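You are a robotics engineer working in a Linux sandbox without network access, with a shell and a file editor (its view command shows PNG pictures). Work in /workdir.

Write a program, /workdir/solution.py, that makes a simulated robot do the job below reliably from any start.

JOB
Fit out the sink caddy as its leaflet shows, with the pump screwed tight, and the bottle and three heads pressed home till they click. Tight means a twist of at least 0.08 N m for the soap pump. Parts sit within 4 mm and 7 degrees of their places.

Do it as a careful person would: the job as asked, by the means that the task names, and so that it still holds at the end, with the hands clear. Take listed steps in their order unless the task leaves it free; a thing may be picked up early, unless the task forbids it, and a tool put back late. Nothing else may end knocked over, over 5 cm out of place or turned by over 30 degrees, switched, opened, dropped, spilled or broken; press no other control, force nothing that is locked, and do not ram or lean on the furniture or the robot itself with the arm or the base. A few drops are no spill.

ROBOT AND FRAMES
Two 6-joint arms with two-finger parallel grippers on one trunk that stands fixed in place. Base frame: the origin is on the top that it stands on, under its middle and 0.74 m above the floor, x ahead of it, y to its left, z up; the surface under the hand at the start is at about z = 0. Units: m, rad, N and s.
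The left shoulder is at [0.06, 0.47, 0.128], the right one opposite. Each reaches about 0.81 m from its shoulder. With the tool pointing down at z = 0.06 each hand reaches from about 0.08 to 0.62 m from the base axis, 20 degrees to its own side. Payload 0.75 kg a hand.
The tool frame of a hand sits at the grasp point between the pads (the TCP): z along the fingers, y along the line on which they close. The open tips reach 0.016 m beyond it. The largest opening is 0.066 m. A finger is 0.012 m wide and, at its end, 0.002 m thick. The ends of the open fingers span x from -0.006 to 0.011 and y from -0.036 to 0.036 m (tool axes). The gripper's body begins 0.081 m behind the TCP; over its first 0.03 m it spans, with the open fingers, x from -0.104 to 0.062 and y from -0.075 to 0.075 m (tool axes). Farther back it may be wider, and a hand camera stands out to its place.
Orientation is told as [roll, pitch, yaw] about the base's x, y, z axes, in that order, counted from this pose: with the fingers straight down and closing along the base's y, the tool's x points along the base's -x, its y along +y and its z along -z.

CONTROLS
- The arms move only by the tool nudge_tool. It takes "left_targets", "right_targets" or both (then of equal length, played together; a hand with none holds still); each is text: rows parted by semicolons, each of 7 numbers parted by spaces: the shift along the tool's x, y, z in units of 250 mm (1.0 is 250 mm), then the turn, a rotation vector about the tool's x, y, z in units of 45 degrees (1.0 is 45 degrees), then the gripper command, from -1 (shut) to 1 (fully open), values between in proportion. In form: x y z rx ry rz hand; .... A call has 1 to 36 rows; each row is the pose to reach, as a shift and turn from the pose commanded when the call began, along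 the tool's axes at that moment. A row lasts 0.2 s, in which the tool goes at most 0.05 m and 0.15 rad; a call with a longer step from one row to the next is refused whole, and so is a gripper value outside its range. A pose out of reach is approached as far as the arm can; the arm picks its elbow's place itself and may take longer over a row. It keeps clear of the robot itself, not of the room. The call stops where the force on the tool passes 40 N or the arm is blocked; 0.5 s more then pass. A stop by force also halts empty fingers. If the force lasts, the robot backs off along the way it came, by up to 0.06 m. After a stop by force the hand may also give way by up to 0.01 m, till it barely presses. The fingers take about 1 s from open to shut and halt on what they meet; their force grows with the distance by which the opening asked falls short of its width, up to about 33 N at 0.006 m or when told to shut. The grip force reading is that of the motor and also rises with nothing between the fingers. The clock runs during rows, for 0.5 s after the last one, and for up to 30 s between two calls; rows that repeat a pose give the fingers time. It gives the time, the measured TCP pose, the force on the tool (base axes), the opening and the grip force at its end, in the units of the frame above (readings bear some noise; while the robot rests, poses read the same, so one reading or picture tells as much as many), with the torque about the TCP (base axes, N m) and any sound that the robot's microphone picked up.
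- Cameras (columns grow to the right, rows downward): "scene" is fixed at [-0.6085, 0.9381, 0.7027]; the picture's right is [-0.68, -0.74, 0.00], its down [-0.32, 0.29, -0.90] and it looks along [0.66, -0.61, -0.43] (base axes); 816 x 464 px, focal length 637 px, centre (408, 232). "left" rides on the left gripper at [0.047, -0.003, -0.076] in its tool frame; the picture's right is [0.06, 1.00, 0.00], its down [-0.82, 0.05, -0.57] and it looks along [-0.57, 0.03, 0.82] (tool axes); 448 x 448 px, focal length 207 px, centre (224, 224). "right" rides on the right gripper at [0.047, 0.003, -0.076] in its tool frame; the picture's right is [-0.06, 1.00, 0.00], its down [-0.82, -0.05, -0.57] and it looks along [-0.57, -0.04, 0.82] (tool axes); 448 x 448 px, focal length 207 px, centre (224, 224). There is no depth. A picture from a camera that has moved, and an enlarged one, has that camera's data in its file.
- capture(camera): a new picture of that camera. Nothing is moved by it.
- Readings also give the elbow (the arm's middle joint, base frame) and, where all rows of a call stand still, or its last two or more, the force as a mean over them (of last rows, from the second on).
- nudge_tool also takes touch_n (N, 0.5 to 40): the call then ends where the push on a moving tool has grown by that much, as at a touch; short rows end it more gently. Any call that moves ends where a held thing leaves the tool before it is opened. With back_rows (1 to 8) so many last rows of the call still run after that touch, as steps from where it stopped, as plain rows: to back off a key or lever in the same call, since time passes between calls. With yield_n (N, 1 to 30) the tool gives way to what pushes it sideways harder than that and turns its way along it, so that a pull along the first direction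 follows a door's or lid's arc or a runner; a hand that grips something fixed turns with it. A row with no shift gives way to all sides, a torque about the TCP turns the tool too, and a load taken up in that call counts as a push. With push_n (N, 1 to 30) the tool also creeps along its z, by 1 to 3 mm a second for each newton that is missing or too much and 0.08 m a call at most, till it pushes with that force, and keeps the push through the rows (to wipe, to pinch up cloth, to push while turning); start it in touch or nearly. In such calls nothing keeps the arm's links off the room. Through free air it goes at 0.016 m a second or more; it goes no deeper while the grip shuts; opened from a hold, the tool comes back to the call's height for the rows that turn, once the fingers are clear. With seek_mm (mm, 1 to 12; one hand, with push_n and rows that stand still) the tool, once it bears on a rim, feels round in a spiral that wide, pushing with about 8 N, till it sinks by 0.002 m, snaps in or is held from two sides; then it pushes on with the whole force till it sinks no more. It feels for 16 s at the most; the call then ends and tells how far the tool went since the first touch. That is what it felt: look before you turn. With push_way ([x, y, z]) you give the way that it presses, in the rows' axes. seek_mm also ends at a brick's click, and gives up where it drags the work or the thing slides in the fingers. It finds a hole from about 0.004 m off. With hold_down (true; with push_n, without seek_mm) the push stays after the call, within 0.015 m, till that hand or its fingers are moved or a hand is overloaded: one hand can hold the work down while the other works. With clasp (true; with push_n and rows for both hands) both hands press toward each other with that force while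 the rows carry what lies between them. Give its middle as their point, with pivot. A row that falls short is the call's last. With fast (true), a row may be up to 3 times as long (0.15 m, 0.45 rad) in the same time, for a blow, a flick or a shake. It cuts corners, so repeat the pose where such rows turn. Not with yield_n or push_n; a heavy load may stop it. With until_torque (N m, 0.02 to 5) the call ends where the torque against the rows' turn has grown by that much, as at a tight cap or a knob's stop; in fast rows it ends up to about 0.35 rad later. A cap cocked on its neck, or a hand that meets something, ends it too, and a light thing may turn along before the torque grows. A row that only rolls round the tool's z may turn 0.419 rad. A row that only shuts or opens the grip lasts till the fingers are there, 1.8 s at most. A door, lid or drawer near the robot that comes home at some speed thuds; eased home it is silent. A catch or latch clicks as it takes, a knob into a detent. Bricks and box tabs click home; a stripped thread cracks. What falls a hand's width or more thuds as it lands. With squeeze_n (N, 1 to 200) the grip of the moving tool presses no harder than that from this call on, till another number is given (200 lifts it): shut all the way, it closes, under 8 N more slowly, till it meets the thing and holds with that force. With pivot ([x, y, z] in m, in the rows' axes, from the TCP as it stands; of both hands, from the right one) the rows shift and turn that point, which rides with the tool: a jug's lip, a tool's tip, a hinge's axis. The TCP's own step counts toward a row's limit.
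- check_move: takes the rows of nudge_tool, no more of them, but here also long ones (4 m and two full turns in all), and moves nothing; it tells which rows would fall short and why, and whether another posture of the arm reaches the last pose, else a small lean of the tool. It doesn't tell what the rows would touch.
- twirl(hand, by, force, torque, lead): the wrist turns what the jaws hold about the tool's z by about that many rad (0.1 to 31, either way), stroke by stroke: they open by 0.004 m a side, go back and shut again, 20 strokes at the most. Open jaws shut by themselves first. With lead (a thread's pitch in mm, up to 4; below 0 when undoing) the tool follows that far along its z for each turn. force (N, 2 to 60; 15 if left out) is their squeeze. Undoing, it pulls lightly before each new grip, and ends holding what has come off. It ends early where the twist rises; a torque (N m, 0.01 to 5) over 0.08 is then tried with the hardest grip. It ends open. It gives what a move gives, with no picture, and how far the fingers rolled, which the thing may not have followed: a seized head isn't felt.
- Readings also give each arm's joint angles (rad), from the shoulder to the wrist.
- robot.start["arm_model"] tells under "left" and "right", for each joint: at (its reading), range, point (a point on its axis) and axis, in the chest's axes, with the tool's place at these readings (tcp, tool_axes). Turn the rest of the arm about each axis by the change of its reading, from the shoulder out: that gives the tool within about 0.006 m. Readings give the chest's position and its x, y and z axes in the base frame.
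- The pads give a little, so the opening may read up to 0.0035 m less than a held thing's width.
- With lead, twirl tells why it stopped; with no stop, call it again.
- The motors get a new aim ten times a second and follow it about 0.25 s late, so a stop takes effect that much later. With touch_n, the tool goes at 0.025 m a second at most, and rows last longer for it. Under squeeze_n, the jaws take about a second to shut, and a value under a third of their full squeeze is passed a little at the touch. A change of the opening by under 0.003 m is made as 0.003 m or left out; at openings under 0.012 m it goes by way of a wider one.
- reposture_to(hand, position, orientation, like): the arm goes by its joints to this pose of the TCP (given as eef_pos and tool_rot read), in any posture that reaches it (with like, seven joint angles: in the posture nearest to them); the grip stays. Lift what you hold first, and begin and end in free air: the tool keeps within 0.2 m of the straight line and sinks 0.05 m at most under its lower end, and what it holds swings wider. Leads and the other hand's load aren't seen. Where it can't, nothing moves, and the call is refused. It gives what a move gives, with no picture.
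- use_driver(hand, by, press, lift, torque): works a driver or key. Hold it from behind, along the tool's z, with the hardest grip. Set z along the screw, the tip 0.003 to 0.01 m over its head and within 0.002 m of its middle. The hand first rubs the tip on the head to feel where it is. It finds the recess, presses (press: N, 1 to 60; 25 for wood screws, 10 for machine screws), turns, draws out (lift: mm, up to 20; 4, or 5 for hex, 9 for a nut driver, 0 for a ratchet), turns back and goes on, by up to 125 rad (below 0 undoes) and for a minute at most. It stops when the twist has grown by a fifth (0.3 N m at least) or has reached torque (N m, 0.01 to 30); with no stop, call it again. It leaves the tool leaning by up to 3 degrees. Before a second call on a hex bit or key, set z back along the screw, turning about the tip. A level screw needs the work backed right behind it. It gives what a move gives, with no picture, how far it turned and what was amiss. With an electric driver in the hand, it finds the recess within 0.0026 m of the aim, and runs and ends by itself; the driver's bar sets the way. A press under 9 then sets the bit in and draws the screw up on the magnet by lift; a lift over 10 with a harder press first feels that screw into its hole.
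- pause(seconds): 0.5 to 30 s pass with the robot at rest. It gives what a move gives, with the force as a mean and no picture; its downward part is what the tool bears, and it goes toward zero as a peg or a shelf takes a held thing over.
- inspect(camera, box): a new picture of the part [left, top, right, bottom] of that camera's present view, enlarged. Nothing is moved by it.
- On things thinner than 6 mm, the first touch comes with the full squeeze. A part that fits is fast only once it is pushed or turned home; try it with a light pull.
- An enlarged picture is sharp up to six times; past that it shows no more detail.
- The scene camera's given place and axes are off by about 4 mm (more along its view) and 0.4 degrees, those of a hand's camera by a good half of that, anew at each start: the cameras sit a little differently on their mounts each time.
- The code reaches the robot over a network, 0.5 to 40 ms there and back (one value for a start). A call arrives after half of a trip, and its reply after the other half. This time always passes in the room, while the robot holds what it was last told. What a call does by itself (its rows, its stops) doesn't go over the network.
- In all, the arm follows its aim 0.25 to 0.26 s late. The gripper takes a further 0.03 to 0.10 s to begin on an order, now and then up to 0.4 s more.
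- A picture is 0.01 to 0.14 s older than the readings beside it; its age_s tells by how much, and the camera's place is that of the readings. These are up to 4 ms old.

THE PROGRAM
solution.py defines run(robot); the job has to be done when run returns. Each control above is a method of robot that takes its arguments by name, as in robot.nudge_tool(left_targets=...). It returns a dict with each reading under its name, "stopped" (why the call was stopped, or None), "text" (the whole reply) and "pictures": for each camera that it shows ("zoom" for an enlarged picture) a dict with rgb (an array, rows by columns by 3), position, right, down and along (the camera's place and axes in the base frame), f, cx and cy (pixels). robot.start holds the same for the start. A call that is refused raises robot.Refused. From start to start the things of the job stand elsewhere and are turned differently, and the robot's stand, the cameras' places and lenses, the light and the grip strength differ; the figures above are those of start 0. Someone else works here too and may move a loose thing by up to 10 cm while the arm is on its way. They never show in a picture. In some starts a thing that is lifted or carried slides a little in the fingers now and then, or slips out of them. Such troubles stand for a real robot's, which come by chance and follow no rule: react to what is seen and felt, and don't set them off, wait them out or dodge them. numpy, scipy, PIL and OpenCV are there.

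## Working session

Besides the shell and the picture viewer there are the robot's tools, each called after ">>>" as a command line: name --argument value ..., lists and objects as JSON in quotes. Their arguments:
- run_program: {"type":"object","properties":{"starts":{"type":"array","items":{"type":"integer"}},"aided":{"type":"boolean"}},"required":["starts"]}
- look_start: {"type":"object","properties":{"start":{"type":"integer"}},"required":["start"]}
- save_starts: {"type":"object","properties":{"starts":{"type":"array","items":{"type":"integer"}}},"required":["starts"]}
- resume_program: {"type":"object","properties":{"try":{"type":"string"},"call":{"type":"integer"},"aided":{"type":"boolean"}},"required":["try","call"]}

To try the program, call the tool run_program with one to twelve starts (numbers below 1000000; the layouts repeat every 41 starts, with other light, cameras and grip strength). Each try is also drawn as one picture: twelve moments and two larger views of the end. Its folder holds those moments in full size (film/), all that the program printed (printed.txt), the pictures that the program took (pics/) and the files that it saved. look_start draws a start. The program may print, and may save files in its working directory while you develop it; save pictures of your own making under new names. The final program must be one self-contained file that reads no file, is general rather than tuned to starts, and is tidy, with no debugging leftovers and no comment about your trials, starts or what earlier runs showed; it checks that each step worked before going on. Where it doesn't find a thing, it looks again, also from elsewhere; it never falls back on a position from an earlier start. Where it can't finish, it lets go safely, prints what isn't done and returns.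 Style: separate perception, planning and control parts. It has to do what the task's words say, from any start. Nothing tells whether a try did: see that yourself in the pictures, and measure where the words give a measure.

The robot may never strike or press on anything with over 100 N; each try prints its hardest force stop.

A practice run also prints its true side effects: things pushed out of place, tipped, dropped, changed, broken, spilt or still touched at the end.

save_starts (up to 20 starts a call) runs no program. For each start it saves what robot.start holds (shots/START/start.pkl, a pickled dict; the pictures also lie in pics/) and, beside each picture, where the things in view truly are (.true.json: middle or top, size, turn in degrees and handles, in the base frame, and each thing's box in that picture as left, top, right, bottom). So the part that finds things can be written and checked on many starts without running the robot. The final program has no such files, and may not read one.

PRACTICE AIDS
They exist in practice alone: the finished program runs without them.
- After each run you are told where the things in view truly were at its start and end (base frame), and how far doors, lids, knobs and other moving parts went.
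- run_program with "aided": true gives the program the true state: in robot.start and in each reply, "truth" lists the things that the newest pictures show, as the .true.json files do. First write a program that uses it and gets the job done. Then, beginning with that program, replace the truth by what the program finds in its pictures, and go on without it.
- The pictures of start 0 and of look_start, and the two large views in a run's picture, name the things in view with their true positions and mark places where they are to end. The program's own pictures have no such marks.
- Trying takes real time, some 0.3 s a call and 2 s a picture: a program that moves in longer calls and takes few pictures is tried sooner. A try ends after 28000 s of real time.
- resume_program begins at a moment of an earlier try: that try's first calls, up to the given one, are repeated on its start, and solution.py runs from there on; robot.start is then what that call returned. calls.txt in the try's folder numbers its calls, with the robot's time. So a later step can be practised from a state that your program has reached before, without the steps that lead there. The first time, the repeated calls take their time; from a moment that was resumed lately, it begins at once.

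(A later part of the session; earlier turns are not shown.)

```bash
cd /workdir && sed -n '/^class Solids/,$p' dev/src/00_head.py; sed -n '1,/^class Guess/p' dev/src/30_vision.py; grep -n "^def \|^class " dev/src/00_head.py | tr '\n' ' '
```

```text
class Solids:
    """Convex pieces, each as the planes that bound it and a ball around it."""

    def __init__(self, planes, sizes, centres, radii):
        self.planes, self.sizes, self.centres, self.radii = planes, sizes, centres, radii

    @classmethod
    def around(cls, clouds):
        planes = [np.unique(ConvexHull(c).equations.round(6) + 0.0, axis=0) for c in clouds]
        centres = np.array([(c.min(0) + c.max(0)) / 2 for c in clouds])
        radii = np.array([length(c - m).max() for c, m in zip(clouds, centres)])
        return cls(np.vstack(planes), np.array([len(p) for p in planes]), centres, radii)

    @classmethod
    def joined(cls, groups):
        names = ("planes", "sizes", "centres", "radii")
        return cls(*(np.concatenate([getattr(g, name) for g in groups]) for name in names))

    def placed(self, T, grow=0.0):
        planes = self.planes @ inverse(T) - [0, 0, 0, grow]
        return Solids(planes, self.sizes, apply(T, self.centres), self.radii + max(2 * grow, 0))

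    def pieces(self):
        return np.split(self.planes, np.cumsum(self.sizes)[:-1])

    def distance(self, points):
        """A lower bound of each point's distance from each piece; negative inside."""
        side = points @ self.planes[:, :3].T + self.planes[:, 3]
        return np.maximum.reduceat(side, np.cumsum(self.sizes) - self.sizes, axis=-1)

    def hide(self, points, eye):
        """Which of the points cannot be seen from eye."""
        hidden = np.zeros(len(points), bool)
        rays = points - eye
        to_centre = self.centres - eye
        along = np.clip(rays @ to_centre.T / np.sum(rays * rays, 1)[:, None], 0, 1)
        near = np.sum(to_centre ** 2, 1) - along * (2 * rays @ to_centre.T) \
            + along ** 2 * np.sum(rays * rays, 1)[:, None] < self.radii ** 2
        ends = np.cumsum(self.sizes)
        for k in np.flatnonzero(near.any(0)):
            rows = np.flatnonzero(near[:, k] & ~hidden)
            planes = self.planes[ends[k] - self.sizes[k]:ends[k]]
            at_point = points[rows] @ planes[:, :3].T + planes[:, 3]
            at_eye = planes[:, :3] @ eye + planes[:, 3]
            if at_eye.max() < 0:
                continue
            cross = at_point / (at_point - at_eye + 1e-12)
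            enter = np.where(at_point > 0, np.where(at_eye > 0, 2.0, cross), 0.0).max(1)
            leave = np.where((at_point <= 0) & (at_eye > 0), cross, 1.0).min(1)
            hidden[rows] = enter < leave
        return hidden


class Shape:
    """A rigid thing: convex pieces, and closed lines (marks) on its upward faces."""

    def __init__(self, pieces, marks=()):
        self.pieces, self.marks = pieces, marks

    @cached_property
    def clouds(self):
        return [piece(16) * MM for piece in self.pieces]

    @cached_property
    def solids(self):
        return Solids.around(self.clouds)

    @cached_property
    def points(self):
        return np.vstack(self.clouds)

    @cached_property
    def centre(self):
        return (self.points.min(0) + self.points.max(0)) / 2

    @cached_property
    def radius(self):
        return length(self.points - self.centre).max()

    def skin(self, spacing):
        """Points about this far apart all over the surface, and the normals there."""
        points, normals = [], []
        for cloud in self.clouds:
            hull = ConvexHull(cloud)
            for triangle, plane in zip(cloud[hull.simplices], hull.equations):
                steps = int(length(triangle - np.roll(triangle, 1, 0)).max() / spacing * 1.5) + 1
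                i, j = np.triu_indices(steps + 1)
                points.append(np.c_[i, j - i, steps - j] / steps @ triangle)
                normals.append(np.tile(plane[:3], (len(i), 1)))
        points, normals = np.vstack(points), np.vstack(normals)
        outside = self.solids.distance(points + 0.3 * MM * normals).min(1) > 0
        points, normals = points[outside], normals[outside]
        order = np.argsort(-length(points - self.centre))
        keep = order[np.unique(np.round(points[order] / spacing), axis=0, return_index=True)[1]]
        return points[keep], normals[keep]

    @cached_property
    def edges(self):
        """Samples on all edges: point, direction, the normals of both faces, sharpness and the
        spacing up to which the sample is used. Any leading part is an even choice."""
        fine = [piece(48) * MM for piece in self.pieces]
        solids = Solids.around(fine)
        lines = []
        for k, cloud in enumerate(fine):
            hull = ConvexHull(cloud)
            normals = hull.equations[:, :3]
            face, corner = np.nonzero(hull.neighbors > np.arange(len(normals))[:, None])
            other = hull.neighbors[face, corner]
            bend = angle_between(normals[face], normals[other])
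            ends = [cloud[hull.simplices[face, (corner + i) % 3]] for i in (1, 2)]
            lines.append(np.c_[ends[0], ends[1], normals[face], normals[other], bend > 40 * DEG,
                               np.full(len(bend), k)][bend > DEG])
        for mark in self.marks:
            rest = np.tile([0, 0, 1, 0, 0, 1, 1, -1], (len(mark), 1))
            lines.append(np.c_[mark * MM, np.roll(mark, -1, 0) * MM, rest])
        lines = np.vstack(lines)
        span = length(lines[:, 3:6] - lines[:, :3])
        counts = np.ceil(span / (1.5 * MM)).astype(int)
        index = np.repeat(np.arange(len(lines)), counts)
        share = np.concatenate([(np.arange(n) + 0.5) / n for n in counts])
        lines = lines[index]
        run = lines[:, 3:6] - lines[:, :3]
        points = lines[:, :3] + share[:, None] * run
        buried = (solids.distance(points) < 0.05 * MM) & (np.arange(len(fine)) != lines[:, 13:])
        spacing = (span / counts)[index] / ((np.arange(len(index)) * 0.618034 + 0.3) % 1 + 1e-6)
        order = np.argsort(-spacing)
        order = order[~buried.any(1)[order] | (lines[order, 13] < 0)]
        return (points[order], unit(run[order]), lines[order, 6:9], lines[order, 9:12],
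                lines[order, 12] > 0, spacing[order])

    @cached_property
    def core(self):
        return self.solids.placed(np.eye(4), -0.25 * MM)

    def outline(self, T, eye, spacing):
        """Points and directions (own frame) of the edges that show from eye when it stands at T."""
        eye = apply(inverse(T), eye)
        count = np.searchsorted(-self.edges[5], -spacing)
        points, ways, first, second, sharp, _ = (a[:count] for a in self.edges)
        sight = eye - points
        front, back = np.sum(first * sight, 1) > 0, np.sum(second * sight, 1) > 0
        keep = np.flatnonzero((front != back) | (sharp & front))
        keep = keep[np.abs(np.sum(unit(sight[keep]) * ways[keep], 1)) < 0.93]
        keep = keep[~self.core.hide(points[keep], eye)]
        return points[keep], ways[keep]

    def scaled(self, factors):
        return Shape([lambda count, piece=piece: piece(count) * factors for piece in self.pieces])


# ======================================================================================
# Perception: pictures, edges and the fitting of shapes
# ======================================================================================

@dataclass(eq=False)
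class Station:
    """A camera standing still, with the state of the robot at that time."""
    camera: str
    joints: dict
    gaps: dict
    pose: np.ndarray = None
    robot: Solids = None


class View:
    """One picture, plain or enlarged, from a station."""

    def __init__(self, station, picture):
        self.station = station
        self.rgb = np.ascontiguousarray(picture["rgb"][..., :3])
        self.focal = picture["f"]
        self.centre = np.array([picture["cx"], picture["cy"]]) - 0.5
        self.size = np.array(self.rgb.shape[1::-1])

    @property
    def eye(self):
        return self.station.pose[:3, 3]

    def project(self, points, camera=None):
        """Pixel places and depths of points in the base frame."""
        camera = self.station.pose if camera is None else camera
        local = (points - camera[:3, 3]) @ camera[:3, :3]
        depth = np.maximum(local[..., 2], 1e-4)
        return self.centre + self.focal * local[..., :2] / depth[..., None], depth

    def rays(self, pixels):
        local = np.c_[(pixels - self.centre) / self.focal, np.ones(len(pixels))]
        return local @ self.station.pose[:3, :3].T

    def holds(self, pixels, border=3):
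        return np.all((pixels >= border) & (pixels <= self.size - 1 - border), axis=-1)

    def shows(self, points, blockers=()):
        """Which points are in the picture and hidden neither by the robot nor by the blockers."""
        seen = self.holds(self.project(points)[0])
        for solids in (self.station.robot, *blockers):
            seen[seen] = ~solids.hide(points[seen], self.eye)
        return seen

    def pixel_size(self, point):
        return self.project(point)[1] / self.focal

    def contrast(self, blur):
        """Brightness and two colour differences, smoothed."""
        mix = np.array([[0.3, 0.45, 0.25], [0.9, -0.9, 0], [-0.35, -0.35, 0.7]], np.float32)
        return cv2.GaussianBlur(cv2.transform(self.rgb.astype(np.float32), mix), (0, 0), blur)


def lookup(image, pixels, border=cv2.BORDER_CONSTANT):
    """The image's values at pixel places of any array shape."""
    places = pixels.astype(np.float32).reshape(-1, pixels.shape[-2], 2)
    values = [cv2.remap(image, places[i:i + 30000], None, cv2.INTER_LINEAR, borderMode=border)
              for i in range(0, len(places), 30000)]
    return np.concatenate(values).reshape(pixels.shape[:-1] + image.shape[2:])


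def edges_near(view, pixels, normals, reach):
    """Up to three edges across each pixel within reach (px): their offsets and merits."""
    step = np.maximum(0.5, reach / 14)
    typical = float(np.median(step))
    stride = max(1.0, typical)
    across = np.arange(-16, 17) * step[:, None]
    sideways = normals[:, None, ::-1] * [-1, 1] * (np.arange(-2, 3) * stride)[:, None]
    places = pixels[:, None, None] + sideways[:, :, None] + (across[..., None] * normals[:, None])[:, None]
    patch = lookup(view.contrast(max(0.7, 0.7 * typical)), places, cv2.BORDER_REPLICATE)
    profile = patch.mean(1)
    slope = length(profile[:, 2:] - profile[:, :-2]) / (2 * step[:, None])
    skew = length(patch[:, 3:].mean(1) - patch[:, :2].mean(1))[:, 1:-1] / (3 * stride)
    before, here, after = slope[:, :-2], slope[:, 1:-1], slope[:, 2:]
    strength = np.where((here > before) & (here >= after), (here - 1.5 * skew[:, 1:-1]) * stride, 0)
    best = np.argsort(-strength, 1)[:, :3]
    before, here, after, strength = (np.take_along_axis(a, best, 1) for a in (before, here, after, strength))
    peak = 0.5 * (before - after) / np.minimum(before - 2 * here + after, -1e-6)
    strength = np.maximum(strength - 0.8, 0)
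    merit = strength / (0.5 * strength + 0.5 * strength[:, :1] + 2.0)
    return (best - 14 + np.clip(peak, -0.5, 0.5)) * step[:, None], merit


def certainty(shift_doubt, turn_doubt, axes=np.eye(3)):
    """The information matrix of a pose with these standard deviations along and about axes."""
    frame = np.kron(np.eye(2), axes)
    doubts = np.r_[np.ones(3) * shift_doubt, np.ones(3) * turn_doubt]
    return frame @ np.diag(doubts ** -2.0) @ frame.T


def on_table(shift_doubt, turn_doubt):
    return certainty((shift_doubt, shift_doubt, 0.02 * MM), (1e-4, 1e-4, turn_doubt))


@dataclass(eq=False)
class Guess:
24:class Trouble(Exception): 28:class Stuck(Trouble): 32:class OutOfReach(Stuck): 40:def pose(rotation=None, position=(0, 0, 0)): 48:def shift(x=0.0, y=0.0, z=0.0): 52:def spin(axis, angle): 64:def inverse(T): 68:def apply(T, points): 76:def rotation_of(vector): 80:def vector_of(rotation): 89:def nudged(T, twist): 94:def twist_between(A, B): 98:def raised(T, height): 102:def length(v): 106:def unit(v): 110:def angle_between(a, b): 117:def ring(z, half_x, half_y=None, radius=None, count=48): 128:def loft(*rings, at=np.eye(4)): 133:def rounded(low, high, half_x, half_y, corner, edge, at=np.eye(4)): 143:def corners(*points): 148:def box(x, y, z): 152:class Solids: 205:class Shape: 
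```

```bash
cd /workdir; wc -l dev/src/*; ls runs | tail -8
```

```text
   299 dev/src/00_head.py
    48 dev/src/10_shapes.py
   159 dev/src/15_parts.py
   158 dev/src/20_kinematics.py
   199 dev/src/30_vision.py
   112 dev/src/35_calibration.py
   185 dev/src/40_detection.py
   194 dev/src/45_world.py
   210 dev/src/50_space.py
   244 dev/src/55_regrasp.py
   214 dev/src/70_control.py
   145 dev/src/80_explore.py
   425 dev/src/85_skills.py
   193 dev/src/90_job.py
  2785 total
061_start26
061_start27
062_start28
062_start29
062_start30
062_start31
062_start32
062_start33
```

```bash
cd /workdir; cat dev/src/15_parts.py
```

```text
@dataclass(eq=False)
class Hold:
    """A way to grip a part: the tool's pose in the part's frame and the width between the pads."""
    tool: np.ndarray
    width: float
    cost: float = 0.0

    @property
    def gap(self):
        return min(self.width + 12 * MM, OPEN)


def holds(height, back, width, leans, headings=(0,), cost=0.0, aside=0, frame=np.eye(4)):
    """Holds aimed at a point of the z axis of the frame (the part's own if left out), or aside (mm)
    of it, leaning about the closing line by each of the leans (degrees) either way. back (mm) keeps
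    the TCP short of that point."""
    return [Hold(frame @ spin(2, heading * DEG) @ shift(np.sign(lean) * aside * MM, 0, height * MM)
                 @ spin(1, lean * DEG) @ DOWNWARD @ shift(z=-back * MM), width * MM, cost)
            for heading in headings for lean in sorted({*leans, *(-a for a in leans)})]


def pushes(height, gap, headings=(0,)):
    """Holds in which the fingertips, this far apart (mm), stand just over a face at this height."""
    return holds(height, 19, gap - 12, (0, 15, 30), headings)


def lying(height, side=0):
    """The rest of a part whose axis lies level at this height (mm)."""
    return shift(z=height * MM) @ spin(1, np.pi / 2) @ spin(2, side * DEG)


def upturned(height):
    """The rest of a part of this height (mm) that stands on its head."""
    return shift(z=height * MM) @ spin(1, np.pi)


@dataclass(eq=False)
class Kind:
    """What is known about a sort of thing. turns: how often it looks the same in a full turn
    about its z. rests: its usual poses on a table; it may be set down in the first `stable` of them.
    spills: further poses, after a fall and on the way back from one.
    mouth: the height of the rim with which it meets its parent last. telltale: a piece that tells
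    which way round it stands."""
    shape: Shape
    turns: int = 1
    rests: tuple = (np.eye(4),)
    holds: list = ()
    stable: int = 1
    reversible: bool = False
    soft: bool = False
    mouth: float = 0.0
    pushes: list = ()
    telltale: Shape = None
    spills: tuple = ()

    @cached_property
    def symmetries(self):
        turned = spin(2, np.arange(self.turns) * 2 * np.pi / self.turns)
        over = shift(*self.shape.centre) @ spin(1, np.pi) @ shift(*-self.shape.centre)
        return np.concatenate([turned, turned @ over]) if self.reversible else turned

    def repeats(self, T):
        """How often it looks the same in a full turn about the vertical when it rests at T."""
        return self.turns if abs(T[2, 2]) > 0.9 else 1 + self.reversible


ROUND = 24
STANDING = np.eye(4)
LEANS = (0, 15, 30, 42, 54, 70, 90)


def handle_kind(shape, neck):
    return Kind(shape, ROUND, (STANDING, lying(12.85)), holds(neck, 0, 17, LEANS[:5]) + holds(neck - 6, 8, 17, LEANS[3:], cost=0.2))


KINDS = {
    "caddy": Kind(CADDY),
    "block": Kind(BLOCK, telltale=TOWER),
    "leaflet": Kind(LEAFLET),
    "divider": Kind(DIVIDER, 2, (lying(1.9),),
                    holds(50, 8.5, 4, LEANS[:4], (90,)) + holds(28, 32, 4, (42, 54), (90,), 0.3)
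                    + holds(28, 28, 4, (70, 90), (90,), 0.3) + holds(49, 8.5, 4, (1, 15, 30, 42, 54), (90,), 0.2, 20)
                    + holds(0, 18, 56, (0, 12), (90, 270), frame=shift(z=28 * MM) @ spin(1, np.pi / 2)), stable=0),
    "bottle": Kind(BOTTLE, 4, (STANDING, lying(26.8)), holds(61, 3, 54, LEANS) + holds(41, 8, 54, (90,), cost=0.2)
                   + holds(22, 3, 54, (90, 110, 126), cost=0.3), stable=2, pushes=pushes(81.8, 34) + pushes(81.8, 46, (45,))),
    "pump": Kind(PUMP, ROUND, (lying(17),), holds(73, 9, 34, LEANS) + holds(51, 4, 6, (90, 115), cost=0.4)
                 + holds(91, 6, 16, (90,), cost=0.4), mouth=62 * MM),
    "pump head": Kind(PUMP_HEAD, 1, (STANDING,), holds(14, 6, 26, LEANS[:4], (0, 25, 155, 180, 205, 335))
                      + holds(14, 12, 53, (42, 48), (78, 102, 258, 282), 0.8, frame=shift(13.5 * MM))
                      + holds(11, 12.5, 53, (132, 138), (78, 102, 258, 282), 0.8, frame=shift(13.5 * MM)),
                      pushes=pushes(20.7, 12, range(0, 360, 45)), spills=(lying(12.9, 78), lying(12.9, -78), upturned(20.7))),
    "dish handle": handle_kind(DISH_HANDLE, 73),
    "cup handle": handle_kind(CUP_HANDLE, 84),
    "dish head": Kind(DISH_HEAD, ROUND, (STANDING,), holds(24, 6, 42, (*LEANS, 126, 138)),
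                      pushes=pushes(43.3, 12), spills=(lying(21), upturned(43.3))),
    "cup head": Kind(CUP_HEAD, ROUND, (STANDING, lying(20)), holds(38, 3, 40, LEANS) + holds(32, 10, 40, (90,), cost=0.2)
                     + holds(8, 8, 30, (90, 110, 135), cost=0.4), stable=2, pushes=pushes(60, 12), spills=(upturned(60),)),
    "pad": Kind(PAD, 2, (STANDING, lying(12.4), lying(27.6, 90)), holds(68, 10, 55, (7, 22, *LEANS)) + holds(74, 10, 55, (0, 7, 12, 18, 24), cost=0.2)
                + holds(42.5, 10, 55, (70, 90), cost=0.1) + holds(68, 6, 25, LEANS[3:], (90,), 0.5),
                stable=2, reversible=True, soft=True),
}


@dataclass(eq=False)
class Thing:
    """A thing on the table. paints names, for each piece of its shape, the main colour and then
    lesser ones. A part has a seat: its pose on its parent once fitted; entry is how far above the
    seat it first meets anything. rider_of is the thing that it now stands in or on, and packed its
    pose in the packing block for as long as it is there. fast: it has clicked or is screwed tight.
    sought: it has been searched for before, so it may have fallen since."""
    name: str
    kind: Kind
    paints: tuple
    parent: "Thing" = None
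    seat: np.ndarray = None
    entry: float = 0.0
    fastening: str = None
    pose: np.ndarray = None
    rider_of: "Thing" = None
    packed: np.ndarray = None
    fast: bool = False
    fitted: bool = False
    sought: bool = False

    @property
    def shape(self):
        return self.kind.shape

    @property
    def depth(self):
        """How far it has to be lifted straight up to come free."""
        return 8 * MM + (self.entry if self.rider_of is self.parent else 20 * MM * bool(self.rider_of))


def kit():
    """The caddy, block and leaflet, then the parts in the leaflet's order."""
    things = {name: Thing(name, KINDS[name], tuple(paints.split(","))) for name, paints in (
        ("caddy", "white black"), ("leaflet", "white tan black red pink orange yellow blue sky"), ("block", "tan white, tan"))}

    def add(name, kind, paints, parent, x, z, entry, fastening=None):
        things[name] = Thing(name, KINDS[kind], tuple(paints.split(",")), things[parent],
                             shift(x * MM, 0, z * MM), entry * MM, fastening)

    for name, x, packed in zip(("first divider", "second divider"), SLOT_X, (0, -45)):
        add(name, "divider", "white", "caddy", x, FLOOR, 42 - FLOOR)
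        things[name].packed = shift(packed * MM, 0, 4 * MM)
    add("bottle", "bottle", "orange white tan black, orange", "caddy", BOTTLE_X, FLOOR, 42 - FLOOR, "click")
    add("pump", "pump", "white, black, black, white", "bottle", 0, 21, 75, "screw")
    add("pump head", "pump head", "black", "pump", 0, 92, 12, "click")
    add("dish handle", "dish handle", "white", "caddy", HOLE_X[0], FLOOR, 42 - FLOOR)
    add("cup handle", "cup handle", "pink", "caddy", HOLE_X[1], FLOOR, 42 - FLOOR)
    add("dish head", "dish head", "white, white, sky white blue black", "dish handle", 0, 95, 12, "click")
    add("cup head", "cup head", "pink", "cup handle", 0, 115, 12, "click")
    for colour, x in zip(("blue", "yellow", "red"), PAD_X):
        add(colour + " pad", "pad", colour + " white" + {"blue": " sky", "yellow": " tan", "red": ""}[colour],
            "caddy", x, FLOOR, 56)
    return things
```

```bash
cd /workdir; cat dev/src/45_world.py
```

```text
# ======================================================================================
# Perception: the model of the table
# ======================================================================================

SEARCH_ORDER = ("leaflet", "block", "first divider", "second divider", "bottle", "blue pad", "yellow pad",
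                "red pad", "cup head", "cup handle", "dish head", "pump", "dish handle", "pump head")


def levelled(T):
    return shift(*T[:2, 3]) @ spin(2, np.arctan2(T[1, 0], T[0, 0]))


def fit_rider(shape, T, views, blockers, reach):
    """Fits a shape that stands loosely in another."""
    guess = Guess(shape, T, certainty(reach / 3, 2 * DEG), shape.centre * [1, 1, 0.3])
    fit([guess], views, narrowing(reach), blockers)
    return guess


class World:
    """Where the table ends and where each thing is; a thing in a hand or lost has no pose."""

    def __init__(self):
        self.things = kit()
        self.caddy, self.block = self.things["caddy"], self.things["block"]
        self.parts = [thing for thing in self.things.values() if thing.parent]
        self.edges = None

    def present(self, *without):
        return [thing for thing in self.things.values() if thing.pose is not None and thing not in without]

    def loose(self):
        return [part for part in self.parts if part.pose is not None and part.rider_of is None]

    def latching(self, part):
        """The parts up to this one that click home, the most likely to be loose first: what has not
        clicked or stands high, then the bottle, which every twist of the pump works on, then the latest."""
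        due = [other for other in self.parts[:self.parts.index(part) + 1] if other.fastening == "click"]
        return sorted(due[:1] + due[:0:-1], key=lambda other: other.fast and self.misfit(other)[0] < 2.5 * MM)

    def layout(self, *without):
        return {thing: thing.pose for thing in self.present(*without)}

    def solids(self, *without):
        placed = [thing.shape.solids.placed(thing.pose, 0.7 * MM) for thing in self.present(*without)]
        return [Solids.joined(placed)] if placed else []

    def put(self, thing, T):
        """Notes a thing's new pose; what stands in it goes along."""
        for rider in self.present():
            if rider.rider_of is thing and thing.pose is not None:
                self.put(rider, T @ inverse(thing.pose) @ rider.pose)
        thing.pose = T

    def planned(self, part):
        """Where the parts before this one will be when its turn has come."""
        poses = {self.caddy: self.caddy.pose}
        for earlier in self.parts[:self.parts.index(part)]:
            poses[earlier] = poses[earlier.parent] @ earlier.seat
        return poses

    def seat_of(self, part):
        """The part's pose when fitted: on its parent, and turned as the caddy is."""
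        seat = part.parent.pose @ part.seat
        ahead = (inverse(seat) @ self.caddy.pose)[:2, 0]
        return seat @ spin(2, np.arctan2(ahead[1], ahead[0]))

    def nearest_seat(self, part, T):
        """Of the part's poses when fitted, the one that is turned most like T."""
        seats = self.seat_of(part) @ part.kind.symmetries
        return seats[np.argmax(np.trace(inverse(T) @ seats, axis1=1, axis2=2))]

    def misfit(self, part):
        """How far the part is off its seat: upward, sideways and in angle."""
        off = inverse(self.nearest_seat(part, part.pose)) @ part.pose
        away = apply(off, part.shape.centre) - part.shape.centre
        angle = angle_between(off[:3, 2], UP) if part.kind.turns == ROUND else length(vector_of(off[:3, :3]))
        return away[2], length(away[:2]), angle

    def sits_right(self, part):
        """Whether the part is on its seat. What has clicked cannot be far off, however it looks."""
        height, aside, angle = self.misfit(part)
        slack = 1.0 if not part.fastening else 2.0 if part.fastening == "click" else 1.5
        return (part.fast or not part.fastening) and abs(height) < 2 * MM * slack \
            and aside < 3.2 * MM * slack and angle < 5.5 * DEG * slack

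    def ready_to_fasten(self, part):
        """Whether the part stands so near its seat that it can be clicked or screwed home."""
        height, aside, angle = self.misfit(part)
        return bool(part.fastening) and height < 9 * MM and aside < 6 * MM and angle < 10 * DEG

    def refine(self, thing, views, blockers, reach):
        """A guess of the thing's pose near the known one."""
        return (fit_rider if thing.rider_of else refit)(thing.shape, thing.pose, views, blockers, reach)

    def find_over_seat(self, part, views, blockers):
        """The best guess of a part that stands anywhere between its seat and its entry."""
        sunk = self.misfit(part)[0]
        seated = fit_rider(part.shape, self.nearest_seat(part, part.pose), views, blockers, 4 * MM)
        best = fit_rider(part.shape, part.pose, views, blockers, 5 * MM)
        for height in np.arange(0, part.entry + 4 * MM, 7 * MM):
            if max(best.support, seated.support) < 0.8:
                guess = fit_rider(part.shape, raised(part.pose, height - sunk), views, blockers, 7 * MM)
                best = max(best, guess, key=lambda guess: guess.support)
        return best if best.support > seated.support + 0.03 else seated

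    def confirm(self, thing, scan):
        """Whether the scan shows the thing about where it was; refines its pose."""
        views, blockers = scan.showing(thing), self.solids(thing)
        if thing.parent and thing.rider_of is thing.parent:
            guess = self.find_over_seat(thing, views, blockers)
        else:
            guess = self.refine(thing, views, blockers, 5 * MM)
        there = guess.support > 0.6 or guess.support > 0.45 and scan.likeness(thing, guess.pose) > 0.5
        LOG("   confirm", thing.name, round(guess.support, 2), round(guess.seen, 2), round(scan.likeness(thing, guess.pose), 2))  #DEV
        if there:
            self.put(thing, guess.pose)
        return there

    def follow_caddy(self, scan, overviews):
        """Finds the caddy anew, near where it was."""
        last = self.caddy.pose
        yaws = np.arctan2(last[1, 0], last[0, 0]) + np.arange(-12, 13) * 4 * DEG
        matches = [match_caddy(views[0], last[:2, 3], (0.13, 0.13), yaws) for views in overviews]
        for merit, near in sorted(matches, key=lambda match: -match[0])[:5]:
            if merit > 0.05:
                self.put(self.caddy, near)
                if self.confirm(self.caddy, scan):
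                    return
        self.put(self.caddy, last)
        raise Trouble("the caddy was not found again")

    def found_in(self, thing, carrier, T, scan):
        thing.pose, thing.rider_of = T, carrier
        if not self.confirm(thing, scan):
            thing.pose = thing.rider_of = None
        return thing.pose is not None

    def seek(self, thing, scan):
        """Looks for a thing in the packing block, if it came in it, on the table and, if it is its
        turn, in its seat."""
        thing.rider_of = None
        if thing.packed is None or self.block.pose is None \
                or not self.found_in(thing, self.block, self.block.pose @ thing.packed, scan):
            thing.pose, thing.sought = scan.search(thing, self.edges, self.solids()), True
        if thing.pose is None and thing is next(part for part in self.parts if not part.fitted):
            self.found_in(thing, thing.parent, self.seat_of(thing), scan)
        if thing.pose is not None:
            thing.fast &= thing.rider_of is thing.parent
            scan.explain(thing.shape, thing.pose)
        LOG("   seek", thing.name, None if thing.pose is None else apply(thing.pose, thing.shape.centre) * 1e3)  #DEV

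    def scan_of(self, overviews):
        """The scan of these overviews, in which the caddy has been found."""
        scan = Scan([view for group in overviews for view in group[1:]])
        self.edges = self.edges or scan.table_edges()
        scan.confine(self.edges)
        if not self.confirm(self.caddy, scan):
            self.follow_caddy(scan, overviews)
        return scan

    def review(self, overviews):
        """Counts those parts as not fitted that now stand high in their seats or lie on the table."""
        scan = self.scan_of(overviews)
        for thing in self.present():
            scan.explain(thing.shape, thing.pose)
        for part in self.parts:
            guess = self.find_over_seat(part, scan.showing(part), self.solids(part))
            T = guess.pose if guess.support > 0.6 else scan.search(part, self.edges, self.solids())
            LOG("   review", part.name, round(guess.support, 2), None if T is None else (T - part.pose)[:3, 3] * 1e3)  #DEV
            if T is not None and (guess.support <= 0.6 or T[2, 3] > part.pose[2, 3] + 4 * MM):
                self.put(part, T)
                part.rider_of = part.parent if guess.support > 0.6 else None
                part.fitted = part.fast = False

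    def take_stock(self, overviews, held):
        """Confirms what was known and searches for the rest. Returns what was not found; that
        stays in the model where it was last seen."""
        scan = self.scan_of(overviews)
        loose = [thing for thing in map(self.things.get, SEARCH_ORDER) if not thing.fitted and thing not in held]
        lost = {thing: (thing.pose, thing.rider_of) for thing in loose
                if thing.pose is None or not self.confirm(thing, scan)}
        for thing in lost:
            thing.pose = None
        for thing in self.present():
            scan.explain(thing.shape, thing.pose)
        for thing in lost:
            self.seek(thing, scan)
        missing = [thing for thing in lost if thing.pose is None]
        for thing in missing:
            thing.pose, thing.rider_of = lost[thing]
        return missing
```

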